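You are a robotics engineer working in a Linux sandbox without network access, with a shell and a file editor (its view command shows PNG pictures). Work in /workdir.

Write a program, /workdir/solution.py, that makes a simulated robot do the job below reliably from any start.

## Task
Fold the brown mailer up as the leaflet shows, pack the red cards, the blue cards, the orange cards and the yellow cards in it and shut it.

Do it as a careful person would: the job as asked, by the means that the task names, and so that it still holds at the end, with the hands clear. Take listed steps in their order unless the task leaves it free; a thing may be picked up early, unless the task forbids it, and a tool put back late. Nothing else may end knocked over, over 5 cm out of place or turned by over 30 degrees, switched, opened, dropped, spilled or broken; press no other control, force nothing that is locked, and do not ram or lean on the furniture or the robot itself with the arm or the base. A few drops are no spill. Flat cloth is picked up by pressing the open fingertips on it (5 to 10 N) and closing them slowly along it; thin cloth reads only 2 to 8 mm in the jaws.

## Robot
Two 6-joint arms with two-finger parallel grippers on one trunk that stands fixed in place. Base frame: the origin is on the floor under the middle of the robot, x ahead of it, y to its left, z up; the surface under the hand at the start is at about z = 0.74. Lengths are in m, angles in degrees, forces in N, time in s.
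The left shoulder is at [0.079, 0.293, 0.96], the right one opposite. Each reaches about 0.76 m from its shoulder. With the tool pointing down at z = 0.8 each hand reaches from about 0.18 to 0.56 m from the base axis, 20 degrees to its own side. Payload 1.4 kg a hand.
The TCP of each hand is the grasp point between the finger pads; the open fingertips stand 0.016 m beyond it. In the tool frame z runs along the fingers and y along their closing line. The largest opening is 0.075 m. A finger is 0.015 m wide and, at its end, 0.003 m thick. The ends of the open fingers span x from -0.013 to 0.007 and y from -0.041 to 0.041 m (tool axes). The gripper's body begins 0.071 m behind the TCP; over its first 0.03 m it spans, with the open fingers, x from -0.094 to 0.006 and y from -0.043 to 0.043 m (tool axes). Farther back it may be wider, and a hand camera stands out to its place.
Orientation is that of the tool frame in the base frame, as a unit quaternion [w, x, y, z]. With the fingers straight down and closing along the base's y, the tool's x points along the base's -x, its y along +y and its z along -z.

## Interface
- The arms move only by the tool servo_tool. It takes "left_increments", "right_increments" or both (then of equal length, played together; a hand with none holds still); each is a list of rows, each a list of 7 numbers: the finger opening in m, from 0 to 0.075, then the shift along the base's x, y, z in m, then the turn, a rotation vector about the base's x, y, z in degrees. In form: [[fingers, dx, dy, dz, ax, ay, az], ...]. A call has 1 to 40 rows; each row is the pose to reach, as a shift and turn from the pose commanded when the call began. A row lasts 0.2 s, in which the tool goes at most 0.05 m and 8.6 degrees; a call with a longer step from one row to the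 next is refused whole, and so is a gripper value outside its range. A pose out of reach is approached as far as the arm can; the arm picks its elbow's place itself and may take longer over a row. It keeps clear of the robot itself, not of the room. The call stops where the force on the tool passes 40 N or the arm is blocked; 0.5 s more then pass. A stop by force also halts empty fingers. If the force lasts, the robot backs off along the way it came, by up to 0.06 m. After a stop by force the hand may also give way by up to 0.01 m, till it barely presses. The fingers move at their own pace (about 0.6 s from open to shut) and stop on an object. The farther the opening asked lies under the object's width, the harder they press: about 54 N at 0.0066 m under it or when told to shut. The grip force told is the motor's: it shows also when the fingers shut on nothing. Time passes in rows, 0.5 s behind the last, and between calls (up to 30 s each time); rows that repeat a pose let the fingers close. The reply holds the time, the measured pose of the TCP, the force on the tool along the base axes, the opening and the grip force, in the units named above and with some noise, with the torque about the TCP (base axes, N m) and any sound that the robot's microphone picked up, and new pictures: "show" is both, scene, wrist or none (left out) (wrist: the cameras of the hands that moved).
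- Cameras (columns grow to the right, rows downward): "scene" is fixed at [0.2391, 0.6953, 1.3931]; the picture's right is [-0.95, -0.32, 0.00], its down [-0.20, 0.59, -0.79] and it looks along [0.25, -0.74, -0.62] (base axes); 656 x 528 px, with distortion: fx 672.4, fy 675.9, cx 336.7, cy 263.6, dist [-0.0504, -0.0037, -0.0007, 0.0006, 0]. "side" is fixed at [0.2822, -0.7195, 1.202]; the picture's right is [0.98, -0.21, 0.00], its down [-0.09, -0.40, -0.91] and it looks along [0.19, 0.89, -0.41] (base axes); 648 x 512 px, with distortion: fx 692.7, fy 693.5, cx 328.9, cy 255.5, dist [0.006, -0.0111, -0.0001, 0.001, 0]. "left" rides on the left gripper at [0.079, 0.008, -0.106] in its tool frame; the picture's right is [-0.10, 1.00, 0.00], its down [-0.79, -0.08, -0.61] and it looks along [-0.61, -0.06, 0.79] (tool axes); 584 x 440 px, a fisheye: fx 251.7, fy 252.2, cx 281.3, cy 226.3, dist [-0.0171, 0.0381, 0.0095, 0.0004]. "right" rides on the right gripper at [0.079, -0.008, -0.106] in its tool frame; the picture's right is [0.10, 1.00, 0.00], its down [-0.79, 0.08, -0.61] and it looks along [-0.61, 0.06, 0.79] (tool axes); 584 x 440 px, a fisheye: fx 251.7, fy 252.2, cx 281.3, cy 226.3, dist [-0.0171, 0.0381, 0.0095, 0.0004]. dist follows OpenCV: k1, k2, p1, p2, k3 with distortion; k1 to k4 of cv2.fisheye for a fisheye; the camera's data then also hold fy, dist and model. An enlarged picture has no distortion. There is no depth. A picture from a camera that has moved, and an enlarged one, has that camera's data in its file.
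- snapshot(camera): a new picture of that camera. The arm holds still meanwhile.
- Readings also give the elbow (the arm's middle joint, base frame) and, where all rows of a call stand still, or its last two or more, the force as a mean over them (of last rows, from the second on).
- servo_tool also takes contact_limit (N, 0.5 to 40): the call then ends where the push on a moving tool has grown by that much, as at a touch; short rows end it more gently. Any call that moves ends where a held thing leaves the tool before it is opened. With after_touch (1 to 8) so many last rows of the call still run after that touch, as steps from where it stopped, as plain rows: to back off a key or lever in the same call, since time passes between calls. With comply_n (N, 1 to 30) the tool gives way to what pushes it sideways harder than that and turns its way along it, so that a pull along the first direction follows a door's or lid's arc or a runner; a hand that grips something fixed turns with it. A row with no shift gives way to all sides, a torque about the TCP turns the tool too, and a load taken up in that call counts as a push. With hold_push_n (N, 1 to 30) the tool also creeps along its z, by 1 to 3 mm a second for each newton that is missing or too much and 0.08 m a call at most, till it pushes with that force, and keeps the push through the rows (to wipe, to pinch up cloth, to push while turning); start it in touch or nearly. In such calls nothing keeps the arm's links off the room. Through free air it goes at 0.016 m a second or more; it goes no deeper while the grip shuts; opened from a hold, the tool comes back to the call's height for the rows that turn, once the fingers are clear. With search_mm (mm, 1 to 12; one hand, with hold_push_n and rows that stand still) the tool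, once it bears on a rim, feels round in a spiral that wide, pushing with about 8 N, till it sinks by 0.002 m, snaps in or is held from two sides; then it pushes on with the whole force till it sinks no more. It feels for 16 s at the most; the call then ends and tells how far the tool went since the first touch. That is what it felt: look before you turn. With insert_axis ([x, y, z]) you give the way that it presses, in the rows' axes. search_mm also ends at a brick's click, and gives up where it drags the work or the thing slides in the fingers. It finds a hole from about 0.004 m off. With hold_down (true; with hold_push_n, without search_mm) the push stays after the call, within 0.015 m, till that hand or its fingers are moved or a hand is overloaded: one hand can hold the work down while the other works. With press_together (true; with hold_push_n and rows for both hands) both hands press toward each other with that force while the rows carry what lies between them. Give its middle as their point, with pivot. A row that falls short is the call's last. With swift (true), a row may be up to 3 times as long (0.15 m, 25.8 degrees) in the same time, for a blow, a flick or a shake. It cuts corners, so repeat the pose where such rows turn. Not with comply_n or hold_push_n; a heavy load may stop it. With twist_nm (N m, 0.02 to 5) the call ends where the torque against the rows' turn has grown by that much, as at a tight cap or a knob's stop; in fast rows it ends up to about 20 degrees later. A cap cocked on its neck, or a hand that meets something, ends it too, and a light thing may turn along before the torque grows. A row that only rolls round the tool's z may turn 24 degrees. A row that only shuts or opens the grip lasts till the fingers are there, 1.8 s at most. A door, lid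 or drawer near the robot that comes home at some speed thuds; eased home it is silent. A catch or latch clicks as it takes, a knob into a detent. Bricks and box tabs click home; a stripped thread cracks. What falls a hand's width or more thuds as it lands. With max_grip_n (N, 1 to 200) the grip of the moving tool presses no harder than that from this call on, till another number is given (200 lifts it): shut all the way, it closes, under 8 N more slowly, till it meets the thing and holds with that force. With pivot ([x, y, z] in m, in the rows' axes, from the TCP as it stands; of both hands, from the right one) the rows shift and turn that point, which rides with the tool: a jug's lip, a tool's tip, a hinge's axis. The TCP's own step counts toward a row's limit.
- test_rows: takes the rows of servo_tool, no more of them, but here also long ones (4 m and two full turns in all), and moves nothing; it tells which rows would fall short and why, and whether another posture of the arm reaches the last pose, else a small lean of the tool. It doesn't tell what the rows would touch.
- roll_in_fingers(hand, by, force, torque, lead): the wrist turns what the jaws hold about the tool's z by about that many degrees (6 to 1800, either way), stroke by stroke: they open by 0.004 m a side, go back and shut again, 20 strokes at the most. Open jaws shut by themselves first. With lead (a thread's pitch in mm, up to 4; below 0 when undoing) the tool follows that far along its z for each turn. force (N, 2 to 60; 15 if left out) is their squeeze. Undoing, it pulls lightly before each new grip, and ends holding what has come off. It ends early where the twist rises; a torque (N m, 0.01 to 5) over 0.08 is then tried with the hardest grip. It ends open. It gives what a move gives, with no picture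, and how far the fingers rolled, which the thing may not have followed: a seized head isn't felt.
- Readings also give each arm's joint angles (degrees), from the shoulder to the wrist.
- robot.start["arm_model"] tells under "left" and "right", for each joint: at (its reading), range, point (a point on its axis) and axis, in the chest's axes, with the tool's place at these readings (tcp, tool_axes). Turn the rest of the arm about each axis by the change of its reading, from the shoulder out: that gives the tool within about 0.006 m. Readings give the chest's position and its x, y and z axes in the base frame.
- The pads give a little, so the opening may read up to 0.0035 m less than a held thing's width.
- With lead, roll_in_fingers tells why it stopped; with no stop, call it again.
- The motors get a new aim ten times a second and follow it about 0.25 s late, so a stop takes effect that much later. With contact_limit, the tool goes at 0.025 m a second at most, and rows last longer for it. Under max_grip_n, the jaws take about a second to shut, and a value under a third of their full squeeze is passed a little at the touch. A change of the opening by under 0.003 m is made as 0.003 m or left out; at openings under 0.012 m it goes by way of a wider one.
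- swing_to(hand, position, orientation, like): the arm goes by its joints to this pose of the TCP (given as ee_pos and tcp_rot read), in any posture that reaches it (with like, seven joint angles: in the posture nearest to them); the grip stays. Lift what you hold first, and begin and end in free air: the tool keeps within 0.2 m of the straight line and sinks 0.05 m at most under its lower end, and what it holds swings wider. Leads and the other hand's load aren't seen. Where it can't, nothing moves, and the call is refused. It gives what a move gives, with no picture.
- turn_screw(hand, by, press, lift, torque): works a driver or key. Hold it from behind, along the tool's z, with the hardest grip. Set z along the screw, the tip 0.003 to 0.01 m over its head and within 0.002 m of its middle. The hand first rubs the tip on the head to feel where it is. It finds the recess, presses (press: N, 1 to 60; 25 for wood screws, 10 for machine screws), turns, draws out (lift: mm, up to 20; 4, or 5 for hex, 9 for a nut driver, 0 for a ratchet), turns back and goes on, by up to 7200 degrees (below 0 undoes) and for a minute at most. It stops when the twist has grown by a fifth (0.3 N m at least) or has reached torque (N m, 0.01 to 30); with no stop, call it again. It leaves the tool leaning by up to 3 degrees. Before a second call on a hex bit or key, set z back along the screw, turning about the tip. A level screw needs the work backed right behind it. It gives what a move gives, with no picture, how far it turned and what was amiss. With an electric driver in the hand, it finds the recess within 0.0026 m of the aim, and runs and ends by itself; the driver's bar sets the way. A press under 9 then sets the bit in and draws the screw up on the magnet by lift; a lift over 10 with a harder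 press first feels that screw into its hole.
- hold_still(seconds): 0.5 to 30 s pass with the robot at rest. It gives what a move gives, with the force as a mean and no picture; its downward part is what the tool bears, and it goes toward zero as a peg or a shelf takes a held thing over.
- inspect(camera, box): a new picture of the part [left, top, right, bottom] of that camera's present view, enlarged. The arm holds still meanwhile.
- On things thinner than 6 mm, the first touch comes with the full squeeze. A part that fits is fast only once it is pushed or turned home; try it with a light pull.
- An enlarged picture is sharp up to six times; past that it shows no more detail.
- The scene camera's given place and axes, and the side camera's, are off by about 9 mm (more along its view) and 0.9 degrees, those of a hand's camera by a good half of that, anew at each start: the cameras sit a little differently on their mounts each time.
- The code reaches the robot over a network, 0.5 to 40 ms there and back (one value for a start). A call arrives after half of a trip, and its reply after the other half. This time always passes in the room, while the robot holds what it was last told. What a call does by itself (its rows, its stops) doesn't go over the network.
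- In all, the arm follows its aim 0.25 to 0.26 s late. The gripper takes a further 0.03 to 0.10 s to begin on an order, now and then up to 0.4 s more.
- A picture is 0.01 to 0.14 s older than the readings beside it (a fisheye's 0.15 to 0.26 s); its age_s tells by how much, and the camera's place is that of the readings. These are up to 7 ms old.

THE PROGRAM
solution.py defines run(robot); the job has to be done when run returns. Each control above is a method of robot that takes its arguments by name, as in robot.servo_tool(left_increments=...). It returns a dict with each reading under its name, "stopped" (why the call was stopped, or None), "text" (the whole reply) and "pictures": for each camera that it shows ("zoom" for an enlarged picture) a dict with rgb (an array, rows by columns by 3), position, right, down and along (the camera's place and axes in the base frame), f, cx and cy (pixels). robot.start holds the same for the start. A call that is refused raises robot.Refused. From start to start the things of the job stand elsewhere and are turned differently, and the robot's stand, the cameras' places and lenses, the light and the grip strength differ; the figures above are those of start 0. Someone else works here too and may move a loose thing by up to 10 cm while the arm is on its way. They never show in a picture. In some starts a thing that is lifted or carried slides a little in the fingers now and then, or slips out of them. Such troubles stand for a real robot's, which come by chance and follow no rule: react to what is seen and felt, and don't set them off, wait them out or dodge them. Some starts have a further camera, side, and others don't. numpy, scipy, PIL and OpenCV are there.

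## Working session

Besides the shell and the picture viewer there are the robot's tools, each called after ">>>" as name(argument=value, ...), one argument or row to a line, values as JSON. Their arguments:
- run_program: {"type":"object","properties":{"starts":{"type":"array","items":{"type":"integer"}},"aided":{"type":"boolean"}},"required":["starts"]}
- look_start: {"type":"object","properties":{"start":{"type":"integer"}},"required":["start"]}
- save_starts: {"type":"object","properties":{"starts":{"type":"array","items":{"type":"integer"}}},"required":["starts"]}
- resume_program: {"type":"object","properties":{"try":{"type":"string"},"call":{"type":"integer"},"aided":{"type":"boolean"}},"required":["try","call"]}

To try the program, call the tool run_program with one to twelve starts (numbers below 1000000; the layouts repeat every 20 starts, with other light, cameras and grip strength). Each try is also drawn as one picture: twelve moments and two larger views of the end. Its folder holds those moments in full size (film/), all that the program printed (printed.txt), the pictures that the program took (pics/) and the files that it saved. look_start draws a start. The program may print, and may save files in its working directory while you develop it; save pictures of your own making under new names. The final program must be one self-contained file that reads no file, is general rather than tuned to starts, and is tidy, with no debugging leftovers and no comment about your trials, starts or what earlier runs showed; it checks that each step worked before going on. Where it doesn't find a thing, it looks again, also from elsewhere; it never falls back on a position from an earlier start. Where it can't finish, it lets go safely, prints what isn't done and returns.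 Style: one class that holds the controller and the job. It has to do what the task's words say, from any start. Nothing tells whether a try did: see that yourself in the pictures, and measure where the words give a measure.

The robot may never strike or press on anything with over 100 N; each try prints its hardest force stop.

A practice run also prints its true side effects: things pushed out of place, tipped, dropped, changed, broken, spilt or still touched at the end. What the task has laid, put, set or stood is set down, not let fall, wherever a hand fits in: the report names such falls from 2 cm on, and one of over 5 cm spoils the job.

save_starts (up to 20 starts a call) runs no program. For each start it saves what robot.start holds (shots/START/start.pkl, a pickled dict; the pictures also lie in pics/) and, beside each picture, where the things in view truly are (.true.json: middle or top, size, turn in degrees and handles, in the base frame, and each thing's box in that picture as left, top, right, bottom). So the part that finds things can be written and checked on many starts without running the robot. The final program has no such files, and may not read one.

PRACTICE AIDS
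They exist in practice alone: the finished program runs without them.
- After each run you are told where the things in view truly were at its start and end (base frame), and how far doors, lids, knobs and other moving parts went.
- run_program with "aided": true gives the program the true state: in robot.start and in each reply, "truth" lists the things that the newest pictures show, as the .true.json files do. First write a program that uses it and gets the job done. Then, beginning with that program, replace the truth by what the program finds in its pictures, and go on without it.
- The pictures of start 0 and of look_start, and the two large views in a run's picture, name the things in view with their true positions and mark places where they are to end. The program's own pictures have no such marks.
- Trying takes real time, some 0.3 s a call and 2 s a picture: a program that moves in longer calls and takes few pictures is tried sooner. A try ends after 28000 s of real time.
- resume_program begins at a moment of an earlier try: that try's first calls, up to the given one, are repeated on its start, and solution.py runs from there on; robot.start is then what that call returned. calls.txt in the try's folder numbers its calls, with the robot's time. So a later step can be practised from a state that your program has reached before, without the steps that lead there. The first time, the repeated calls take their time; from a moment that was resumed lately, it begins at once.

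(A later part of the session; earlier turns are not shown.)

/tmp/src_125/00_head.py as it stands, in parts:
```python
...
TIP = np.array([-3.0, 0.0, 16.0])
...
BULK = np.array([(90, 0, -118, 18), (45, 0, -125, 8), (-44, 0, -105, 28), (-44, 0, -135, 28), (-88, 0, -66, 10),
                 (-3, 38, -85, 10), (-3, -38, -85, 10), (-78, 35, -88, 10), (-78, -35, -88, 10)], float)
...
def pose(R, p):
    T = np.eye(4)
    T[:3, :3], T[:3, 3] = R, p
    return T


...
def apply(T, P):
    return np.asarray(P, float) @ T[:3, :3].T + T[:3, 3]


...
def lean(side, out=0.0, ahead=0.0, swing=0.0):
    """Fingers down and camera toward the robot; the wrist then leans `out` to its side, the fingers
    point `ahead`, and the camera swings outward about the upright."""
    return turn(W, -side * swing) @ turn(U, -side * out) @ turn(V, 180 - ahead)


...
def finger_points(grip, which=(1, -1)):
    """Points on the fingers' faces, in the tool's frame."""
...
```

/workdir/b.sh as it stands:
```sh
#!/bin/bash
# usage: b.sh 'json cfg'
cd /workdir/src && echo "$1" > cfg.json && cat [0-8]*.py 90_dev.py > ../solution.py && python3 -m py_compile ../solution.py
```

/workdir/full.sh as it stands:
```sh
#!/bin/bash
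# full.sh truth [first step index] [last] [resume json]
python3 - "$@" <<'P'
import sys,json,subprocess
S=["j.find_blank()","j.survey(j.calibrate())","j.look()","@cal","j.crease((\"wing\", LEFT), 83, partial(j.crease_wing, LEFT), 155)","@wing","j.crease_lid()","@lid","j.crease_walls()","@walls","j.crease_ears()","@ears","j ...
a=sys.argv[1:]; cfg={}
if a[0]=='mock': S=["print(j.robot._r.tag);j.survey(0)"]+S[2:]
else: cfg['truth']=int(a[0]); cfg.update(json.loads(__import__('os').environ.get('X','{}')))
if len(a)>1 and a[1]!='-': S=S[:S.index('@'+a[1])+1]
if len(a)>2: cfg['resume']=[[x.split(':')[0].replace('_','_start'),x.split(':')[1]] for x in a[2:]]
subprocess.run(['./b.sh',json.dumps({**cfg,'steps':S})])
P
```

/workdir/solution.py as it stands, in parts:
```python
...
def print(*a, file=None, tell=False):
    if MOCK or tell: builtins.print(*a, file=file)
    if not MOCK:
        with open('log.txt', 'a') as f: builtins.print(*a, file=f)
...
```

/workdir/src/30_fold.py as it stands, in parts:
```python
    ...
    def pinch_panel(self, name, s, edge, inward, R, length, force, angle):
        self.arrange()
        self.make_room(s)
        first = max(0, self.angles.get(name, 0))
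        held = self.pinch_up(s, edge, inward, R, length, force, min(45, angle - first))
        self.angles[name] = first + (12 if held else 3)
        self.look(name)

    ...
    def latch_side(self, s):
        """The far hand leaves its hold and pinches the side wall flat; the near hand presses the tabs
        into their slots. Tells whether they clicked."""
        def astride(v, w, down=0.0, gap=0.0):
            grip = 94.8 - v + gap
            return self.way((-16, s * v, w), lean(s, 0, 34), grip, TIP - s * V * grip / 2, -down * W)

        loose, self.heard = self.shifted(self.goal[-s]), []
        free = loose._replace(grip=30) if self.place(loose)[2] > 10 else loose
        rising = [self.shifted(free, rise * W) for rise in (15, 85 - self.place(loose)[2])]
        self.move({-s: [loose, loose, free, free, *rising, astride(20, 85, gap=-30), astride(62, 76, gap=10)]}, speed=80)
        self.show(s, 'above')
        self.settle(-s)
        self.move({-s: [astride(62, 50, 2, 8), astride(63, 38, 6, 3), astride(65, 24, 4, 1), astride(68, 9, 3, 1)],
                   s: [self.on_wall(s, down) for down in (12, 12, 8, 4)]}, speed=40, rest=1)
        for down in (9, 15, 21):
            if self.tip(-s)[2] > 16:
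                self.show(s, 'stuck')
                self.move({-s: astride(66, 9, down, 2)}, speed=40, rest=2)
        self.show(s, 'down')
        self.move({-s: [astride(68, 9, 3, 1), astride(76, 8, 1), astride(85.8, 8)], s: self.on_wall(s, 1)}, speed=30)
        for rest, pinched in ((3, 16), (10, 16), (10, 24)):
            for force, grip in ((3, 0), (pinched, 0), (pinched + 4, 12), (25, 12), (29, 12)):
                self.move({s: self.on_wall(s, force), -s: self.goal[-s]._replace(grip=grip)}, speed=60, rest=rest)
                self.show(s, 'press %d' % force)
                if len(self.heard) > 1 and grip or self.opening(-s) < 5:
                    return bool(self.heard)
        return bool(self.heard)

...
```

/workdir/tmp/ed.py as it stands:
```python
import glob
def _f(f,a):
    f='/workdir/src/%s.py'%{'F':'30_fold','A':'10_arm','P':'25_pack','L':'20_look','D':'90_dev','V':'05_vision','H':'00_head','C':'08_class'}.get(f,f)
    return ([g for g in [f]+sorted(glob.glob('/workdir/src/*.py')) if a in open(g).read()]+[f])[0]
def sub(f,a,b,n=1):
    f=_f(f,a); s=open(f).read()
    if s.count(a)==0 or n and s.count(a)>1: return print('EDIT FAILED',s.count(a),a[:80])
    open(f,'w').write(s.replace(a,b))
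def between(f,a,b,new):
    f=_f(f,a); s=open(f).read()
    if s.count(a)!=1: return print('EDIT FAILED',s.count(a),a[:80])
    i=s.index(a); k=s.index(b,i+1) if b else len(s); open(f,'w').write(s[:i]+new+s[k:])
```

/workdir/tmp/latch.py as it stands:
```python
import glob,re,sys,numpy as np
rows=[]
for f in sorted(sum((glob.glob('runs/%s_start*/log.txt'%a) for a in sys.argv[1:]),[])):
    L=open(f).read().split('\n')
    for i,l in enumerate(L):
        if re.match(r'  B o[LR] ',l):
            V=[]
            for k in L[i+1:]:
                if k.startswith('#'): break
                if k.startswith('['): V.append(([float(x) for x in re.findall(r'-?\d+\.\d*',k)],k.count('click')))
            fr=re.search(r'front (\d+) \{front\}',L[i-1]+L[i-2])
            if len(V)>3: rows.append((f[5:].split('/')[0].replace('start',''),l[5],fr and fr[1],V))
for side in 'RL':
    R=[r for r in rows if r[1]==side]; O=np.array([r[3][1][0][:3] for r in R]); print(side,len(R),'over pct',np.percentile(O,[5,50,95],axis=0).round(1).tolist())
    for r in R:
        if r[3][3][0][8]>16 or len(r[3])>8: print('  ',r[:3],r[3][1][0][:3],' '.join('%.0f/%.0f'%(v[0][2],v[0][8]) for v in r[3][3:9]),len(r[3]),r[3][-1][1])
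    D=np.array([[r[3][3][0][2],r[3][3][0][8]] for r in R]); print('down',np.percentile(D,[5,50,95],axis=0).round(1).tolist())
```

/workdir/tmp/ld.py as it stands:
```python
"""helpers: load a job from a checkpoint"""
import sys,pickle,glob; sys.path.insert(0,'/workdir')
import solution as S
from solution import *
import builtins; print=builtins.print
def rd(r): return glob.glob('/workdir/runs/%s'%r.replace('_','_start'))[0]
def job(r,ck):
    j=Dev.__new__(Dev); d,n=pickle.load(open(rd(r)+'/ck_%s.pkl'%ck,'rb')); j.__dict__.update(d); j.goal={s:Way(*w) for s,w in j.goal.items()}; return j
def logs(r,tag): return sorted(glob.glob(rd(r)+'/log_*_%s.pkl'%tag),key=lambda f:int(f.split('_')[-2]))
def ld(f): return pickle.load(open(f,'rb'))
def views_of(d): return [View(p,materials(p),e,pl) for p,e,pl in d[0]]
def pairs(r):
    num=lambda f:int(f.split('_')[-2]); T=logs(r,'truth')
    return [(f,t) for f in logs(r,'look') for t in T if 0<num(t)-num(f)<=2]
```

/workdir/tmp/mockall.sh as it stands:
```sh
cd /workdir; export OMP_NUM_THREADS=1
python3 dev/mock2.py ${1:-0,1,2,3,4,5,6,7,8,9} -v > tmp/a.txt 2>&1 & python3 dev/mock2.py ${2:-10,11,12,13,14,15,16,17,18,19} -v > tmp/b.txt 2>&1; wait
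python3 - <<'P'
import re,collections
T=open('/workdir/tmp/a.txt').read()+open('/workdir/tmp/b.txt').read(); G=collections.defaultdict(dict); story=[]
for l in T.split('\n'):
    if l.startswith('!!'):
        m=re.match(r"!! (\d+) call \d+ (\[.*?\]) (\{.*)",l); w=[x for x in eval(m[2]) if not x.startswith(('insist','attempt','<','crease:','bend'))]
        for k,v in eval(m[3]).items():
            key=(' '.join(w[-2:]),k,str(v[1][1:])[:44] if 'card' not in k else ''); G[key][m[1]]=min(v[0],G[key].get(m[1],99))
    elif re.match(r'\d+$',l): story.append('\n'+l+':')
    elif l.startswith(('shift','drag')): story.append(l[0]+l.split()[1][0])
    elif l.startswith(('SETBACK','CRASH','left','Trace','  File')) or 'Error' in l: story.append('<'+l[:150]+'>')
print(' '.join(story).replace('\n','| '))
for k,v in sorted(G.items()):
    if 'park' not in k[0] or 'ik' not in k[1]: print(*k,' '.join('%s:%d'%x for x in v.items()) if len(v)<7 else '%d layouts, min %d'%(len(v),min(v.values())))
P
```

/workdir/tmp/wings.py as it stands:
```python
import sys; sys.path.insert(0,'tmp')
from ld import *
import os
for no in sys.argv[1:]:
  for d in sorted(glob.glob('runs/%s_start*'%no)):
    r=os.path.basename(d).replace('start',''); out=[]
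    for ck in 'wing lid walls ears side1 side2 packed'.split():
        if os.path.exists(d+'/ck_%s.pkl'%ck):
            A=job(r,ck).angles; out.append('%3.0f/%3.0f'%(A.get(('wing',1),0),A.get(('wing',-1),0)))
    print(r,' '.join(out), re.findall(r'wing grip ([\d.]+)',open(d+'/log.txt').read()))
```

```bash
cd /workdir; sed -n '/checkpoint lid/,$p' runs/133_start350/log.txt | grep -v "^NOTE\|^STOPS\|^opening" | cut -c1-190 | head -80; python3 tmp/latch.py 133; python3 tmp/wings.py 133
```

```text
== checkpoint lid call 255
wing grip 2.0
#274 look 0.72 [389.9  79.1] -0.1 back 74 lid -68 beL -3 beR -2 {back lid beL beR}
pinch 63.2 54.4 30.3
#286 look 0.73 [389.9  79.1] -0.0 front 12 {front}
settle 2.8 1.7
pinch 60.8 53.2 30.7
#300 look 0.73 [390.1  79.5] -0.1 front 21 {front}
  B front 28/0.7(4,0) 38/1.8(1,0) 48/3.0(0,0) 54/3.8(0,1) 67/4.2(-1,0) 80/4.9(-2,-0) 92/5.8(-2,-0) 110/4.7(-2,-1) 123/5.1(-2,-1) 132/6.3(-1,-1) 136/10.0(-1,-1) 140/12.8(-1,-2) 144/15.7(-0,-3
#329 look 0.68 [390.1  79.7] -0.0 front 88 feR -6 feL -11 {front feR feL}
settle 2.3 2.6
settle 2.6 2.3
settle 2.3 1.9
pinch 65.6 57.2 36.1
#344 look 0.67 [390.8  80.9] 0.0 iL 13 {iL}
STOPPED stopped in row 19 (right hand): the force on the tool passed its limit at 40 N (the readings are from after the stop); the commanded pose is now the measured one
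settle 10.7 1.3
#358 look 0.67 [391.8  83.3] -0.4 front 87 back 70 lid -69 flap 70 beL -1 feL -12 iL 13 wL 93 beR -3 feR -3 wR 94 {front back lid flap beL feL iL wL beR feR wR}
settle 2.4 3.0
settle 3.0 3.8
settle 3.8 3.4
settle 3.4 0.4
pinch 64.0 55.6 34.3
#374 look 0.66 [392.   82.3] -0.5 iR 19 {iR}
== checkpoint walls call 374
  B feL 5/0.4(-2,1) 15/0.5(1,-1) 24/1.0(1,-2) 34/1.2(0,-2) 45/2.0(-1,-3) 63/1.3(-3,-1) 76/1.5(-1,-1) 90/1.4(-1,-1) 104/1.4(0,-3) 122/0.8(1,-6) 138/0.7(1,-7) 149/0.5(1,-4) 156/0.4(1,-2)
#402 look 0.68 [391.8  82.2] -0.5 feL 88 front 83 lid -70 {feL front lid}
  B beL 14/0.5(-5,-1) 27/0.5(-2,-0) 39/0.6(-2,1) 49/1.0(-2,1) 60/1.4(-1,1) 73/0.9(-1,1) 85/1.2(-1,0) 98/0.7(0,1) 110/0.8(-1,0) 123/0.0(1,-1) 134/0.0(-2,-0) 141/0.2(-1,-0) 146/0.3(-1,-1) 151/
#432 look 0.68 [391.8  81.7] -0.5 beL 93 back 66 lid -71 {beL back lid}
  B feR 6/0.0(-1,0) 15/0.0(1,1) 22/0.3(2,2) 27/0.2(3,2) 31/0.5(3,2) 37/0.2(4,3) 40/0.7(4,3) 47/0.7(3,2) 54/0.8(3,4) 63/0.4(3,3) 70/0.7(3,4) 79/0.6(2,2) 89/0.5(3,3) 97/0.4(4,2) 105/0.6(4,4) 1
#467 look 0.68 [391.9  81.5] -0.6 feR 89 front 81 lid -71 {feR front lid}
  B beR 18/0.4(-9,-1) 28/0.6(-3,-1) 39/0.8(-3,-1) 50/0.6(-3,0) 58/0.8(-2,1) 69/0.4(-2,1) 76/1.0(-2,2) 87/0.9(-0,1) 98/0.3(-1,2) 109/0.0(-3,3) 120/0.0(-2,3) 130/0.5(-3,4) 139/0.6(-2,4) 145/1.
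#497 look 0.68 [392.2  81.8] -0.6 beR 91 back 62 lid -70 {beR back lid}
== checkpoint ears call 497
ear grip 2.0
#509 look 0.67 [394.   82.1] 0.5 front 88 {front}
settle 2.5 1.5
  B oR 9/0.7(-2,-4) 21/1.0(-2,-3) 32/1.4(-2,-3) 46/1.6(-1,-4) 60/2.1(2,-6) 72/2.1(1,-6) 80/2.1(0,-7) 88/2.1(-1,-8)
[ 26.2 -92.6  85. ] [ 0.6  2.1 -1.7] [20.  89.4 22.9] 2.0 []
[ 29.6 -78.5  51.7] [  0.    1.  -12.8] [20.  89.3 22.7] 2.0 []
[ 29.5 -78.5  51.8] [  0.1   1.  -12.8] [-14.7 -61.3  75.5] 43.2 []
[ 30.2 -76.2  52.1] [ 0.1 -0.4 -3.7] [-19.  -68.2   7.9] 28.4 []
WARN latch cut short -1
#533 look 0.63 [386.7 127.2] -1.1 front 86 back 74 oR 40 tR 16 iR 72 feR 72 beR 89 lid -74 {front back oR tR iR feR beR lid}
#546 look 0.63 [395.6  89.8] 0.0  {}
ear grip 2.0
#558 look 0.66 [399.7  87.7] 2.9 front 88 oR 40 {front oR}
settle 2.9 2.1
settle 2.1 2.6
settle 2.6 5.5
settle 5.5 3.0
  B oR 50/0.3(-2,1) 62/0.0(-2,1) 67/0.5(-2,3) 72/0.5(-2,3) 75/0.7(-3,3) 79/0.9(-3,4) 83/1.0(-3,4)
[ 27.4 -79.5  78.1] [0.4 1.  0.6] [20.2 92.6 22.2] 2.0 []
[ 26.3 -73.3  46.7] [ -0.4  -2.  -10.5] [20.3 92.6 22.1] 2.0 []
[ 25.3 -74.3  53.5] [  0.4  -0.7 -12.8] [-17.6 -61.5  77.1] 43.2 []
settle 2.4 2.2
settle 2.2 0.9
[ 39.  -78.1  55.5] [-1.1  0.1 -4.3] [ -3.7 -74.7  60.2] 30.8 []
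FORCE 579 [32.  6.] ['build_side', 'latch_side', 'latch_side']
[ 39.1 -78.   55.7] [-1.1  0.1 -4.3] [ -5.5 -73.4  55.2] 31.2 []
FORCE 580 [38.  5.] ['build_side', 'latch_side', 'latch_side']
[ 39.1 -78.   55.6] [-1.2  0.1 -4.2] [ -7.5 -71.6  52.6] 31.2 []
STOPPED stopped in row 2 (left hand): the force on the tool passed its limit at 44 N (the readings are from after the stop); the commanded pose is now the measured one
settle 17.3 2.3
settle 5.6 1.3
#589 look 0.55 [404.1 105.6] -0.3 front 86 back 74 lid -75 flap 69 beL 90 feL 88 iL 11 wL 88 beR 89 feR 76 oR 52 tR 27 iR 59 wR 95 {front back lid flap beL feL iL wL beR feR oR tR iR wR}
#598 look 0.60 [398.8  88.1] 0.3  {}
ear grip 2.0
#611 look 0.65 [402.2  86. ] 3.0 front 88 oR 45 {front oR}
settle 2.7 2.1
settle 2.1 1.6
  B oR 56/0.9(0,-3) 65/1.7(-1,-3) 73/2.1(-2,-3) 80/2.4(-2,-3) 87/2.0(-3,-2)
[ 27.3 -75.8  83.7] [ 0.5  2.  -0.3] [21.1 93.4 24.2] 2.0 []
[ 27.9 -74.8  47.4] [ -0.4  -1.2 -10.9] [21.2 93.4 24.1] 2.0 []
[ 28.  -74.6  53.8] [  0.1  -0.6 -12.7] [-16.9 -61.6  74.6] 43.2 []
[ 39.5 -77.   55.8] [-1.4 -0.4 -3.9] [ -5.2 -75.9  60.9] 30.4 []
[ 39.6 -77.   55.7] [-1.4 -0.4 -3.9] [ -6.8 -74.2  55.8] 31.2 []
FORCE 627 [37.  5.] ['build_side', 'latch_side', 'latch_side']
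[ 39.8 -77.1  55.6] [-1.5 -0.4 -3.9] [ -8.8 -72.2  53.1] 31.2 []
STOPPED stopped in row 3 (left hand): the force on the tool passed its limit at 42 N (the readings are from after the stop); the commanded pose is now the measured one
R 24 over pct [[26.3, -78.4, 46.7], [28.7, -76.2, 49.2], [30.7, -73.3, 55.4]]
   ('133_344', 'R', None) [27.2, -73.5, 48.3] 44/30 44/20 52/-0 56/6 52/6 48/6 9 2
   ('133_345', 'R', None) [28.6, -74.4, 47.0] 49/16 50/5 55/8 51/8 47/8 8 2
   ('133_347', 'R', None) [28.4, -74.0, 46.3] 48/20 48/8 54/7 50/7 46/7 8 2
   ('133_348', 'R', None) [28.9, -74.5, 48.6] 46/26 47/11 55/10 52/10 48/9 8 2
   ('133_350', 'R', None) [26.3, -73.3, 46.7] 56/60 56/55 56/53 6 0
   ('133_350', 'R', None) [27.9, -74.8, 47.4] 56/61 56/56 56/53 6 0
   ('133_350', 'R', None) [28.8, -74.2, 47.3] 55/57 55/55 5 0
down [[46.7, 6.3], [51.6, 12.7], [55.4, 59.8]]
L 13 over pct [[21.1, 73.6, 46.3], [26.2, 76.7, 49.2], [28.6, 78.0, 50.1]]
   ('133_359', 'L', None) [27.2, 76.5, 50.2] 50/17 50/5 55/7 52/7 48/7 8 2
down [[50.1, 8.8], [51.2, 12.7], [52.0, 15.1]]
133_341  97/  0  90/ 96  89/ 96  89/ 96  92/ 95  91/ 95  91/ 95 ['2.2']
133_343  99/  0  92/ 92  93/ 94  92/ 94  93/ 94  92/ 94  92/ 94 ['2.1']
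133_344  93/  0  90/ 95  89/ 95  87/ 95  90/ 94  90/ 94  90/ 94 ['2.0']
133_345  98/  0  91/ 95  92/ 98  92/ 97  92/ 97  92/ 97  91/ 97 ['1.9']
133_346 101/  0  93/ 91  93/ 92  92/ 92  92/ 93  92/ 93  91/ 93 ['2.1']
133_347 102/  0  92/ 91  93/ 92  93/ 93  92/ 93  92/ 93  92/ 93 ['2.0']
133_348  99/  0  91/ 94  92/ 97  91/ 96  91/ 96  91/ 96  91/ 96 ['2.2']
133_350  96/  0  86/ 96  93/ 94  87/ 94 ['2.0']
133_351  96/  0  89/ 97  90/ 96  90/ 96  92/ 96  91/ 96  91/ 96 ['2.1']
133_353  95/  0  91/ 96  91/ 97  89/ 96  91/ 95  90/ 95  91/ 95 ['2.2']
133_355  96/  0  91/ 95  92/ 96  89/ 96  91/ 95  91/ 96  90/ 96 ['2.2']
133_359  99/  0  92/ 94  92/ 95  91/ 94  92/ 94  92/ 94  92/ 94 ['2.0']
```

```bash
cd /workdir && python3 - <<'E'
import sys; sys.path.insert(0,'tmp')
from ed import *
sub('F','''astride(62, 76, gap=10)]}''','''astride(62, 76, gap=20)]}''')
sub('F','''astride(62, 50, 2, 8)''','''astride(62, 50, 2, 17)''')
sub('F','''        first = max(0, self.angles.get(name, 0))
        held =''','''        first = self.angles[name] = max(0, self.angles.get(name, 0))
        held =''')
E
./full.sh mock; timeout 570 bash tmp/mockall.sh 1,3,10 14,15,19 2>&1 | cut -c1-220
```

```text
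| 1: sr sb | 3: so sr sb | 10: sy sb sr | 14: sr dy | 15: sb sr so | 19: sr sb do
arrange:1780 slide:1403 body right (4,) 1:27
build_side:1604 raise_side:1552 THINGS (('peg', (-19, -41, -64)),) 10:10 15:10
build_sides:1811 build_side:1608 card left  1:-1 3:-1 10:-1 14:-1 15:-1 19:-1
build_sides:1811 build_side:1608 card right  1:-1 3:-1 10:-1 14:-1 15:-1 19:-1
crease_ear:1493 set_crease:1315 card left  1:-1 3:-1 10:-1 14:-1 15:-1 19:-1
crease_ear:1493 set_crease:1315 card right  1:-1 3:-1 10:-1 14:-1 15:-1 19:-1
crease_walls:1797 crease_back_wall:1475 card left  1:2 3:2 10:2 14:2 15:2 19:2
fold_over:1339 set_crease:1315 card left  1:0 3:0 10:0 14:0 15:0 19:0
fold_over:1339 set_crease:1315 card right  1:0 3:0 10:0 14:0 15:0 19:0
pack:1175 pick:947 AMP left ('j3',) 1:-11 14:-11
pack:1175 pick:947 AMP right ('j3',) 14:-12 15:-14
pack:1175 pick:949 AMP left ('j3',) 1:-11 14:-11
pack:1175 pick:949 AMP right ('j3',) 14:-12 15:-13
pack:1175 pick:953 AMP left ('j3',) 1:-10 14:-11
pack:1175 pick:953 AMP right ('j3',) 14:-11 15:-12
pack:1175 pick:955 AMP left ('j3',) 1:-11 14:-12
pack:1175 pick:955 AMP right ('j3',) 14:-13 15:-15
pinch_panel:1356 pinch_up:1266 body left (10,) 1:27 10:24 14:27 15:24 19:25
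pinch_panel:1356 pinch_up:1266 body right (9,) 3:25
set_down:1949 set_down:974 AMP left ('j3',) 1:-12 10:-28 14:-12
set_down:1949 set_down:974 AMP right ('j3',) 14:-14 15:-16
set_down:1949 set_down:981 AMP left ('j3',) 10:-11 14:-11
set_down:982 let_go:987 AMP left ('j3',) 10:-11 14:-11
set_down:982 let_go:988 AMP left ('j3',) 14:-9
shift_pack:1005 pick:935 AMP left ('j3',) 10:-11
shift_pack:1005 pick:947 AMP left ('j3',) 10:-23
shift_pack:1005 pick:947 body right (0,) 19:28
shift_pack:1005 pick:949 AMP left ('j3',) 10:-21
shift_pack:1005 pick:949 body right (0,) 19:28
shift_pack:1005 pick:953 AMP left ('j3',) 10:-19
shift_pack:1005 pick:953 body right (0,) 19:28
shift_pack:1005 pick:955 AMP left ('j3',) 10:-28
shift_pack:1005 pick:955 body right (0,) 19:28
shut:1849 set_crease:1315 card right  1:-1 3:-1 10:-1 14:-1 15:-1 19:-1
swing_up:1842 raise_lid:1639 card left  1:2 3:2 10:2 14:2 15:2 19:2
swing_up:1842 raise_lid:1639 card right  1:4 3:4 10:4 14:4 15:4 19:4
swing_up:1842 raise_lid:1645 ik left ('j3',) 10:2 15:2 19:5
```

```bash
cd /workdir && grep -n "hands\|other" dev/mock2.py | cut -c1-220 | head -5; python3 - <<'E'
import numpy as np
exec(open('src/00_head.py').read())
from scipy.spatial import cKDTree
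def way(place,R,grip,point): return pose(R,np.array(place,float)-R@point),grip
s=-1
def astride(v,w,gap):
    g=94.8-v+gap; return way((-16,s*v,w),lean(s,0,34),g,TIP-s*V*g/2)
near=way((32,s*77,52),lean(s,61,9),42,TIP-s*V*21)
def pts(T,g): return apply(T,finger_points(g)), apply(T,BULK[:,:3])
for v,w,gap in ((62,76,10),(62,76,20),(62,60,9),(62,60,18),(62,50,8),(62,50,17),(63,38,3),(65,24,1),(68,9,1)):
    A,Ab=pts(*astride(v,w,gap)); B,Bb=pts(*near)
    bb=(np.linalg.norm(Ab[:,None]-Bb,axis=2)-BULK[:,3][:,None]-BULK[:,3]).min()
    print(v,w,gap,'ff %.0f'%cKDTree(A).query(B)[0].min(),'fb %.0f %.0f'%((cKDTree(A).query(Bb)[0]-BULK[:,3]).min(),(cKDTree(B).query(Ab)[0]-BULK[:,3]).min()),'bb %.0f'%bb)
E
python3 strip.py && python3 tmp/lint.py solution.py; cp solution.py /tmp/solution_134.py; cp -r src /tmp/src_134
```

```text
109:    def other(m,**kw): m.n+=1; return m.reply()
110:    snapshot=inspect=hold_still=test_rows=other
62 76 10 ff 26 fb 37 86 bb 70
62 76 20 ff 23 fb 29 84 bb 66
62 60 9 ff 23 fb 32 72 bb 60
62 60 18 ff 21 fb 25 70 bb 56
62 50 8 ff 21 fb 29 64 bb 54
62 50 17 ff 19 fb 22 62 bb 51
63 38 3 ff 19 fb 30 55 bb 51
65 24 1 ff 13 fb 28 43 bb 42
68 9 1 ff 6 fb 27 31 bb 33
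1825 lines
attrs not in init set()
long lines []
```

>>> run_program(
  starts=[340,342,349,352,354,356,357,358,361,364,370,379],
)

```text
start 340: the program ran to its end; ended at 1555 s after 752 calls; force stops 0; side effects: none; picture: runs/134_start340/film.png
truly, at the start (base frame, m): brown mailer middle [0.287, -0.014, 0.741], turned -67.0 degrees; red cards middle [0.474, 0.251, 0.749], turned -137.0 degrees; brown mailer inside top [0.291, -0.013, 0.743], turned -67.0 degrees; blue cards middle [0.505, -0.171, 0.749], turned 118.0 degrees; orange cards middle [0.603, 0.17, 0.749], turned -82.0 degrees; yellow cards middle [0.604, -0.085, 0.749], turned 10.0 degrees; pink ticket roll middle [0.238, -0.383, 0.755], turned -65.0 degrees; brown mailer left back ear middle [0.325, 0.131, 0.741], turned to 0.0 degrees (shut 90.0, open 0.0); pink ticket roll middle [0.31, -0.382, 0.755], turned -15.0 degrees; brown mailer left wall top middle [0.227, 0.128, 0.741], turned to 0.0 degrees (shut 90.0, open 0.0); brown mailer left inner wall middle [0.214, 0.158, 0.741], turned to 0.0 degrees (shut 90.0, open 0.0); brown mailer left outer wall middle [0.239, 0.099, 0.741], turned to 0.0 degrees (shut 90.0, open 0.0); brown mailer left lid wing middle [0.418, 0.154, 0.741], turned to 0.0 degrees (shut 90.0, open 0.0); pink ticket roll middle [0.234, -0.31, 0.755], turned -90.0 degrees; pink ticket roll middle [0.306, -0.308, 0.755], turned -40.0 degrees; pink ticket roll middle [0.372, -0.338, 0.755], turned 10.0 degrees
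truly, at the end (base frame, m): brown mailer middle [0.399, 0.058, 0.741], turned -111.0 degrees; red cards middle [0.441, 0.077, 0.752], turned 159.0 degrees; brown mailer inside top [0.402, 0.057, 0.743], turned -111.0 degrees; blue cards middle [0.418, 0.013, 0.752], turned 159.0 degrees; orange cards middle [0.385, 0.1, 0.752], turned 158.0 degrees; yellow cards middle [0.362, 0.033, 0.752], turned -21.0 degrees; brown mailer right wall top middle [0.366, -0.026, 0.799], turned to 93.5 degrees (shut 90.0, open 0.0); brown mailer left wall top middle [0.431, 0.142, 0.799], turned to 90.9 degrees (shut 90.0, open 0.0); brown mailer left front ear middle [0.398, 0.155, 0.77], turned to 89.6 degrees (shut 90.0, open 0.0); brown mailer right back ear middle [0.399, -0.039, 0.769], turned to 89.6 degrees (shut 90.0, open 0.0); brown mailer right outer wall middle [0.365, -0.029, 0.771], turned to 89.5 degrees (shut 90.0, open 0.0); brown mailer right lid wing middle [0.37, -0.015, 0.776], turned to 99.1 degrees (shut 90.0, open 0.0); brown mailer right inner wall middle [0.367, -0.023, 0.771], turned to 85.8 degrees (shut 90.0, open 0.0); brown mailer left outer wall middle [0.433, 0.145, 0.771], turned to 89.5 degrees (shut 90.0, open 0.0); brown mailer left lid wing middle [0.428, 0.134, 0.776], turned to 89.9 degrees (shut 90.0, open 0.0); brown mailer left inner wall middle [0.43, 0.138, 0.771], turned to 88.4 degrees (shut 90.0, open 0.0)
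truly, parts that move: brown mailer left back ear turns from 90 (shut) to 0 (open) degrees: 0 at the start, -7.7 to 147.5 on the way, 89.6 at the end; brown mailer left wall top turns from 90 (shut) to 0 (open) degrees: 0 at the start, 0 to 98 on the way, 90.9 at the end; brown mailer left inner wall turns from 90 (shut) to 0 (open) degrees: 0 at the start, 0 to 107.3 on the way, 88.4 at the end; brown mailer left outer wall turns from 90 (shut) to 0 (open) degrees: 0 at the start, -0.1 to 90.4 on the way, 89.5 at the end; brown mailer left lid wing turns from 90 (shut) to 0 (open) degrees: 0 at the start, 0 to 158.6 on the way, 89.9 at the end; brown mailer right inner wall turns from 90 (shut) to 0 (open) degrees: 0 at the start, -0.1 to 109.9 on the way, 85.8 at the end; brown mailer right front ear turns from 90 (shut) to 0 (open) degrees: -0 at the start, -15.8 to 157.4 on the way, 89.6 at the end; brown mailer right wall top turns from 90 (shut) to 0 (open) degrees: 0 at the start, 0 to 96.6 on the way, 93.5 at the end
The mailer is folded up, packed and shut.

start 342: the program ran to its end; ended at 1455 s after 722 calls; force stops 0; side effects: none; picture: runs/134_start342/film.png
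truly, at the start (base frame, m): brown mailer middle [0.369, -0.036, 0.741], turned -103.0 degrees; red cards middle [0.499, 0.14, 0.749], turned 0.0 degrees; brown mailer inside top [0.373, -0.036, 0.743], turned -103.0 degrees; blue cards middle [0.459, -0.262, 0.749], turned 19.0 degrees; orange cards middle [0.571, 0.119, 0.749], turned -159.0 degrees; yellow cards middle [0.593, -0.269, 0.749], turned 106.0 degrees; brown mailer right wall top middle [0.335, -0.187, 0.741], turned to 0.0 degrees (shut 90.0, open 0.0); brown mailer right outer wall middle [0.343, -0.155, 0.741], turned to 0.0 degrees (shut 90.0, open 0.0); brown mailer right inner wall middle [0.329, -0.218, 0.741], turned to 0.0 degrees (shut 90.0, open 0.0); brown mailer right back ear middle [0.433, -0.171, 0.741], turned to 0.0 degrees (shut 90.0, open 0.0); brown mailer right front ear middle [0.254, -0.131, 0.741], turned to -0.0 degrees (shut 90.0, open 0.0); brown mailer back wall middle [0.46, -0.056, 0.741], turned to -0.0 degrees (shut 90.0, open 0.0); brown mailer right lid wing middle [0.528, -0.177, 0.741], turned to 0.0 degrees (shut 90.0, open 0.0); brown mailer front wall middle [0.279, -0.015, 0.741], turned to 0.0 degrees (shut 90.0, open 0.0); brown mailer lid middle [0.549, -0.076, 0.741], turned to -0.0 degrees (shut 90.0, open 0.0); pink ticket roll middle [0.356, -0.408, 0.755], turned -40.0 degrees
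truly, at the end (base frame, m): brown mailer middle [0.401, -0.045, 0.741], turned -112.0 degrees; red cards middle [0.443, -0.023, 0.752], turned 159.0 degrees; brown mailer inside top [0.405, -0.047, 0.743], turned -112.0 degrees; blue cards middle [0.421, -0.088, 0.752], turned -21.0 degrees; orange cards middle [0.39, 0.0, 0.752], turned 159.0 degrees; yellow cards middle [0.365, -0.064, 0.752], turned 160.0 degrees; brown mailer right wall top middle [0.368, -0.129, 0.799], turned to 91.8 degrees (shut 90.0, open 0.0); brown mailer left wall top middle [0.435, 0.038, 0.799], turned to 92.0 degrees (shut 90.0, open 0.0); brown mailer right back ear middle [0.4, -0.142, 0.769], turned to 89.6 degrees (shut 90.0, open 0.0); brown mailer left front ear middle [0.401, 0.052, 0.77], turned to 89.6 degrees (shut 90.0, open 0.0); brown mailer right outer wall middle [0.367, -0.132, 0.771], turned to 89.5 degrees (shut 90.0, open 0.0); brown mailer right lid wing middle [0.371, -0.12, 0.776], turned to 93.6 degrees (shut 90.0, open 0.0); brown mailer right inner wall middle [0.369, -0.126, 0.771], turned to 87.4 degrees (shut 90.0, open 0.0); brown mailer left outer wall middle [0.436, 0.041, 0.771], turned to 89.5 degrees (shut 90.0, open 0.0); brown mailer left lid wing middle [0.431, 0.031, 0.776], turned to 90.1 degrees (shut 90.0, open 0.0); brown mailer right front ear middle [0.335, -0.116, 0.77], turned to 89.6 degrees (shut 90.0, open 0.0)
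truly, parts that move: brown mailer right wall top turns from 90 (shut) to 0 (open) degrees: 0 at the start, 0 to 97.5 on the way, 91.8 at the end; brown mailer right outer wall turns from 90 (shut) to 0 (open) degrees: 0 at the start, -0.1 to 90 on the way, 89.5 at the end; brown mailer right inner wall turns from 90 (shut) to 0 (open) degrees: 0 at the start, 0 to 109.2 on the way, 87.4 at the end; brown mailer right back ear turns from 90 (shut) to 0 (open) degrees: 0 at the start, -7 to 152.2 on the way, 89.6 at the end; brown mailer right front ear turns from 90 (shut) to 0 (open) degrees: -0 at the start, -17 to 158 on the way, 89.6 at the end; brown mailer back wall turns from 90 (shut) to 0 (open) degrees: -0 at the start, -0.1 to 138.1 on the way, 90.8 at the end; brown mailer right lid wing turns from 90 (shut) to 0 (open) degrees: 0 at the start, 0 to 157.1 on the way, 93.6 at the end; brown mailer front wall turns from 90 (shut) to 0 (open) degrees: 0 at the start, 0 to 142.4 on the way, 89.3 at the end
The mailer is folded up, packed and shut.

start 349: the program ran to its end; ended at 1517 s after 766 calls; force stops 0; side effects: none; picture: runs/134_start349/film.png
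truly, at the start (base frame, m): brown mailer middle [0.263, -0.031, 0.741], turned -76.0 degrees; red cards middle [0.623, 0.177, 0.749], turned -34.0 degrees; brown mailer inside top [0.267, -0.03, 0.743], turned -76.0 degrees; blue cards middle [0.399, -0.23, 0.749], turned 0.0 degrees; orange cards middle [0.44, 0.196, 0.749], turned -88.0 degrees; yellow cards middle [0.471, -0.219, 0.749], turned -176.0 degrees; brown mailer right back ear middle [0.381, -0.124, 0.741], turned to 0.0 degrees (shut 90.0, open 0.0); brown mailer right wall top middle [0.301, -0.181, 0.741], turned to 0.0 degrees (shut 90.0, open 0.0); brown mailer right outer wall middle [0.293, -0.15, 0.741], turned to 0.0 degrees (shut 90.0, open 0.0); brown mailer right inner wall middle [0.309, -0.212, 0.741], turned to 0.0 degrees (shut 90.0, open 0.0); brown mailer right lid wing middle [0.469, -0.086, 0.741], turned to 0.0 degrees (shut 90.0, open 0.0); brown mailer right front ear middle [0.203, -0.168, 0.741], turned to -0.0 degrees (shut 90.0, open 0.0); brown mailer back wall middle [0.354, -0.008, 0.741], turned to -0.0 degrees (shut 90.0, open 0.0); brown mailer lid middle [0.442, 0.014, 0.741], turned to -0.0 degrees (shut 90.0, open 0.0); pink ticket roll middle [0.256, -0.358, 0.755], turned -40.0 degrees; brown mailer front wall middle [0.174, -0.054, 0.741], turned to 0.0 degrees (shut 90.0, open 0.0)
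truly, at the end (base frame, m): brown mailer middle [0.389, 0.01, 0.741], turned -113.0 degrees; red cards middle [0.434, 0.03, 0.752], turned 157.0 degrees; brown mailer inside top [0.393, 0.009, 0.743], turned -113.0 degrees; blue cards middle [0.408, -0.035, 0.752], turned -23.0 degrees; orange cards middle [0.379, 0.054, 0.752], turned 157.0 degrees; yellow cards middle [0.352, -0.011, 0.752], turned 157.0 degrees; brown mailer right wall top middle [0.354, -0.073, 0.799], turned to 93.5 degrees (shut 90.0, open 0.0); brown mailer left wall top middle [0.425, 0.093, 0.799], turned to 94.2 degrees (shut 90.0, open 0.0); brown mailer right back ear middle [0.386, -0.086, 0.769], turned to 89.6 degrees (shut 90.0, open 0.0); brown mailer left front ear middle [0.392, 0.107, 0.77], turned to 89.6 degrees (shut 90.0, open 0.0); brown mailer right outer wall middle [0.353, -0.076, 0.771], turned to 89.5 degrees (shut 90.0, open 0.0); brown mailer right lid wing middle [0.358, -0.063, 0.776], turned to 95.2 degrees (shut 90.0, open 0.0); brown mailer right inner wall middle [0.356, -0.069, 0.771], turned to 85.8 degrees (shut 90.0, open 0.0); brown mailer left outer wall middle [0.426, 0.097, 0.771], turned to 89.5 degrees (shut 90.0, open 0.0); brown mailer left lid wing middle [0.421, 0.086, 0.776], turned to 89.8 degrees (shut 90.0, open 0.0); brown mailer right front ear middle [0.321, -0.059, 0.77], turned to 89.6 degrees (shut 90.0, open 0.0)
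truly, parts that move: brown mailer right back ear turns from 90 (shut) to 0 (open) degrees: 0 at the start, -6.2 to 154 on the way, 89.6 at the end; brown mailer right wall top turns from 90 (shut) to 0 (open) degrees: 0 at the start, 0 to 97.8 on the way, 93.5 at the end; brown mailer right outer wall turns from 90 (shut) to 0 (open) degrees: 0 at the start, -0.1 to 89.9 on the way, 89.5 at the end; brown mailer right inner wall turns from 90 (shut) to 0 (open) degrees: 0 at the start, 0 to 109.7 on the way, 85.8 at the end; brown mailer right lid wing turns from 90 (shut) to 0 (open) degrees: 0 at the start, 0 to 159.5 on the way, 95.2 at the end; brown mailer right front ear turns from 90 (shut) to 0 (open) degrees: -0 at the start, -23.1 to 149.4 on the way, 89.6 at the end; brown mailer back wall turns from 90 (shut) to 0 (open) degrees: -0 at the start, -0 to 137.7 on the way, 91.1 at the end; brown mailer lid turns from 90 (shut) to 0 (open) degrees: -0 at the start, -124.3 to 91.1 on the way, 91.1 at the end
The mailer is folded up, packed and shut.

start 352: the program ran to its end; ended at 1528 s after 761 calls; force stops 0; side effects: none; picture: runs/134_start352/film.png
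truly, at the start (base frame, m): brown mailer middle [0.414, 0.023, 0.741], turned -80.0 degrees; red cards middle [0.701, 0.286, 0.749], turned -153.0 degrees; brown mailer inside top [0.418, 0.024, 0.743], turned -80.0 degrees; blue cards middle [0.578, -0.15, 0.749], turned -139.0 degrees; orange cards middle [0.571, 0.296, 0.749], turned 47.0 degrees; yellow cards middle [0.674, -0.137, 0.749], turned 44.0 degrees; pink ticket roll middle [0.338, -0.333, 0.755], turned -65.0 degrees; pink ticket roll middle [0.41, -0.332, 0.755], turned -15.0 degrees; pink ticket roll middle [0.334, -0.26, 0.755], turned -90.0 degrees; pink ticket roll middle [0.406, -0.258, 0.755], turned -40.0 degrees; pink ticket roll middle [0.472, -0.288, 0.755], turned 10.0 degrees; brown mailer left inner wall middle [0.383, 0.207, 0.741], turned to 0.0 degrees (shut 90.0, open 0.0); brown mailer right inner wall middle [0.445, -0.161, 0.741], turned to 0.0 degrees (shut 90.0, open 0.0); brown mailer right front ear middle [0.343, -0.109, 0.741], turned to -0.0 degrees (shut 90.0, open 0.0); peg stand middle [0.597, -0.29, 0.767], turned -90.0 degrees; brown mailer right wall top middle [0.44, -0.129, 0.741], turned to 0.0 degrees (shut 90.0, open 0.0)
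truly, at the end (base frame, m): brown mailer middle [0.393, 0.094, 0.741], turned -109.0 degrees; red cards middle [0.434, 0.121, 0.752], turned 162.0 degrees; brown mailer inside top [0.397, 0.093, 0.743], turned -109.0 degrees; blue cards middle [0.415, 0.056, 0.752], turned -18.0 degrees; orange cards middle [0.375, 0.135, 0.752], turned -19.0 degrees; yellow cards middle [0.356, 0.07, 0.752], turned 162.0 degrees; brown mailer right wall top middle [0.365, 0.009, 0.799], turned to 92.1 degrees (shut 90.0, open 0.0); brown mailer left wall top middle [0.422, 0.18, 0.799], turned to 93.4 degrees (shut 90.0, open 0.0); brown mailer left front ear middle [0.388, 0.191, 0.77], turned to 89.6 degrees (shut 90.0, open 0.0); brown mailer right back ear middle [0.398, -0.002, 0.769], turned to 89.6 degrees (shut 90.0, open 0.0); brown mailer right outer wall middle [0.363, 0.006, 0.771], turned to 89.5 degrees (shut 90.0, open 0.0); brown mailer right lid wing middle [0.368, 0.019, 0.776], turned to 95.4 degrees (shut 90.0, open 0.0); brown mailer right inner wall middle [0.366, 0.013, 0.771], turned to 87.2 degrees (shut 90.0, open 0.0); brown mailer left outer wall middle [0.423, 0.183, 0.771], turned to 89.5 degrees (shut 90.0, open 0.0); brown mailer left lid wing middle [0.419, 0.172, 0.776], turned to 89.6 degrees (shut 90.0, open 0.0); brown mailer left inner wall middle [0.421, 0.176, 0.771], turned to 85.8 degrees (shut 90.0, open 0.0)
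truly, parts that move: brown mailer left inner wall turns from 90 (shut) to 0 (open) degrees: 0 at the start, -0.3 to 107.8 on the way, 85.8 at the end; brown mailer right inner wall turns from 90 (shut) to 0 (open) degrees: 0 at the start, -0.1 to 110.3 on the way, 87.2 at the end; brown mailer right front ear turns from 90 (shut) to 0 (open) degrees: -0 at the start, -18.8 to 158.7 on the way, 89.6 at the end; brown mailer right wall top turns from 90 (shut) to 0 (open) degrees: 0 at the start, -0.5 to 97.1 on the way, 92.1 at the end; brown mailer left wall top turns from 90 (shut) to 0 (open) degrees: 0 at the start, 0 to 98.3 on the way, 93.4 at the end; brown mailer left front ear turns from 90 (shut) to 0 (open) degrees: -0 at the start, -18.8 to 147.9 on the way, 89.6 at the end; brown mailer left outer wall turns from 90 (shut) to 0 (open) degrees: 0 at the start, -0.1 to 90 on the way, 89.5 at the end; brown mailer left back ear turns from 90 (shut) to 0 (open) degrees: 0 at the start, -6.7 to 145.9 on the way, 89.6 at the end
The mailer is folded up, packed and shut.

start 354: the program ran to its end; ended at 1480 s after 744 calls; force stops 0; side effects: none; picture: runs/134_start354/film.png
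truly, at the start (base frame, m): brown mailer middle [0.387, -0.012, 0.741], turned -91.0 degrees; red cards middle [0.493, 0.213, 0.749], turned 0.0 degrees; brown mailer inside top [0.391, -0.012, 0.743], turned -91.0 degrees; blue cards middle [0.595, -0.2, 0.749], turned 2.0 degrees; orange cards middle [0.585, 0.191, 0.749], turned 10.0 degrees; yellow cards middle [0.673, -0.243, 0.749], turned -16.0 degrees; pink ticket roll middle [0.288, -0.433, 0.755], turned -65.0 degrees; pink ticket roll middle [0.284, -0.36, 0.755], turned -90.0 degrees; pink ticket roll middle [0.36, -0.432, 0.755], turned -15.0 degrees; pink ticket roll middle [0.356, -0.358, 0.755], turned -40.0 degrees; pink ticket roll middle [0.422, -0.388, 0.755], turned 10.0 degrees; peg stand middle [0.547, -0.39, 0.767], turned -90.0 degrees; brown mailer right inner wall middle [0.384, -0.198, 0.741], turned to 0.0 degrees (shut 90.0, open 0.0); brown mailer left inner wall middle [0.391, 0.175, 0.741], turned to 0.0 degrees (shut 90.0, open 0.0); brown mailer right wall top middle [0.385, -0.167, 0.741], turned to 0.0 degrees (shut 90.0, open 0.0); brown mailer left wall top middle [0.39, 0.143, 0.741], turned to 0.0 degrees (shut 90.0, open 0.0)
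truly, at the end (base frame, m): brown mailer middle [0.412, 0.009, 0.741], turned -112.0 degrees; red cards middle [0.456, 0.03, 0.752], turned -23.0 degrees; brown mailer inside top [0.416, 0.007, 0.743], turned -112.0 degrees; blue cards middle [0.43, -0.033, 0.752], turned -23.0 degrees; orange cards middle [0.401, 0.055, 0.752], turned -22.0 degrees; yellow cards middle [0.375, -0.009, 0.752], turned -22.0 degrees; brown mailer right wall top middle [0.378, -0.075, 0.799], turned to 93.6 degrees (shut 90.0, open 0.0); brown mailer left wall top middle [0.447, 0.092, 0.799], turned to 92.0 degrees (shut 90.0, open 0.0); brown mailer left front ear middle [0.414, 0.106, 0.77], turned to 89.6 degrees (shut 90.0, open 0.0); brown mailer right back ear middle [0.41, -0.088, 0.769], turned to 89.6 degrees (shut 90.0, open 0.0); brown mailer right outer wall middle [0.377, -0.078, 0.771], turned to 89.5 degrees (shut 90.0, open 0.0); brown mailer right lid wing middle [0.381, -0.065, 0.776], turned to 94.6 degrees (shut 90.0, open 0.0); brown mailer right inner wall middle [0.379, -0.071, 0.771], turned to 85.7 degrees (shut 90.0, open 0.0); brown mailer left outer wall middle [0.448, 0.095, 0.771], turned to 89.5 degrees (shut 90.0, open 0.0); brown mailer left lid wing middle [0.444, 0.085, 0.776], turned to 89.7 degrees (shut 90.0, open 0.0); brown mailer left inner wall middle [0.445, 0.089, 0.771], turned to 87.3 degrees (shut 90.0, open 0.0)
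truly, parts that move: brown mailer right inner wall turns from 90 (shut) to 0 (open) degrees: 0 at the start, 0 to 109.6 on the way, 85.7 at the end; brown mailer left inner wall turns from 90 (shut) to 0 (open) degrees: 0 at the start, -0.1 to 100.7 on the way, 87.3 at the end; brown mailer right wall top turns from 90 (shut) to 0 (open) degrees: 0 at the start, 0 to 97.5 on the way, 93.6 at the end; brown mailer left wall top turns from 90 (shut) to 0 (open) degrees: 0 at the start, 0 to 97.6 on the way, 92 at the end; brown mailer left front ear turns from 90 (shut) to 0 (open) degrees: -0 at the start, -14.8 to 152.7 on the way, 89.6 at the end; brown mailer left outer wall turns from 90 (shut) to 0 (open) degrees: 0 at the start, -0.1 to 90.4 on the way, 89.5 at the end; brown mailer left back ear turns from 90 (shut) to 0 (open) degrees: 0 at the start, -6.3 to 146.5 on the way, 89.6 at the end; brown mailer left lid wing turns from 90 (shut) to 0 (open) degrees: 0 at the start, 0 to 153.1 on the way, 89.7 at the end
The mailer is folded up, packed and shut.

start 356: the program ran to its end; ended at 1455 s after 717 calls; force stops 0; side effects: none; picture: runs/134_start356/film.png
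truly, at the start (base frame, m): brown mailer middle [0.299, -0.016, 0.741], turned -74.0 degrees; red cards middle [0.415, 0.184, 0.749], turned 104.0 degrees; brown mailer inside top [0.303, -0.015, 0.743], turned -74.0 degrees; blue cards middle [0.43, -0.307, 0.749], turned -112.0 degrees; orange cards middle [0.685, 0.132, 0.749], turned 140.0 degrees; yellow cards middle [0.593, -0.16, 0.749], turned 129.0 degrees; brown mailer right outer wall middle [0.333, -0.134, 0.741], turned to 0.0 degrees (shut 90.0, open 0.0); brown mailer left back ear middle [0.355, 0.123, 0.741], turned to 0.0 degrees (shut 90.0, open 0.0); brown mailer right wall top middle [0.342, -0.165, 0.741], turned to 0.0 degrees (shut 90.0, open 0.0); brown mailer left outer wall middle [0.265, 0.101, 0.741], turned to 0.0 degrees (shut 90.0, open 0.0); brown mailer right front ear middle [0.244, -0.156, 0.741], turned to -0.0 degrees (shut 90.0, open 0.0); brown mailer left wall top middle [0.256, 0.132, 0.741], turned to 0.0 degrees (shut 90.0, open 0.0); brown mailer right inner wall middle [0.351, -0.196, 0.741], turned to 0.0 degrees (shut 90.0, open 0.0); brown mailer back wall middle [0.389, 0.009, 0.741], turned to -0.0 degrees (shut 90.0, open 0.0); brown mailer left inner wall middle [0.248, 0.163, 0.741], turned to 0.0 degrees (shut 90.0, open 0.0); brown mailer right back ear middle [0.42, -0.105, 0.741], turned to 0.0 degrees (shut 90.0, open 0.0)
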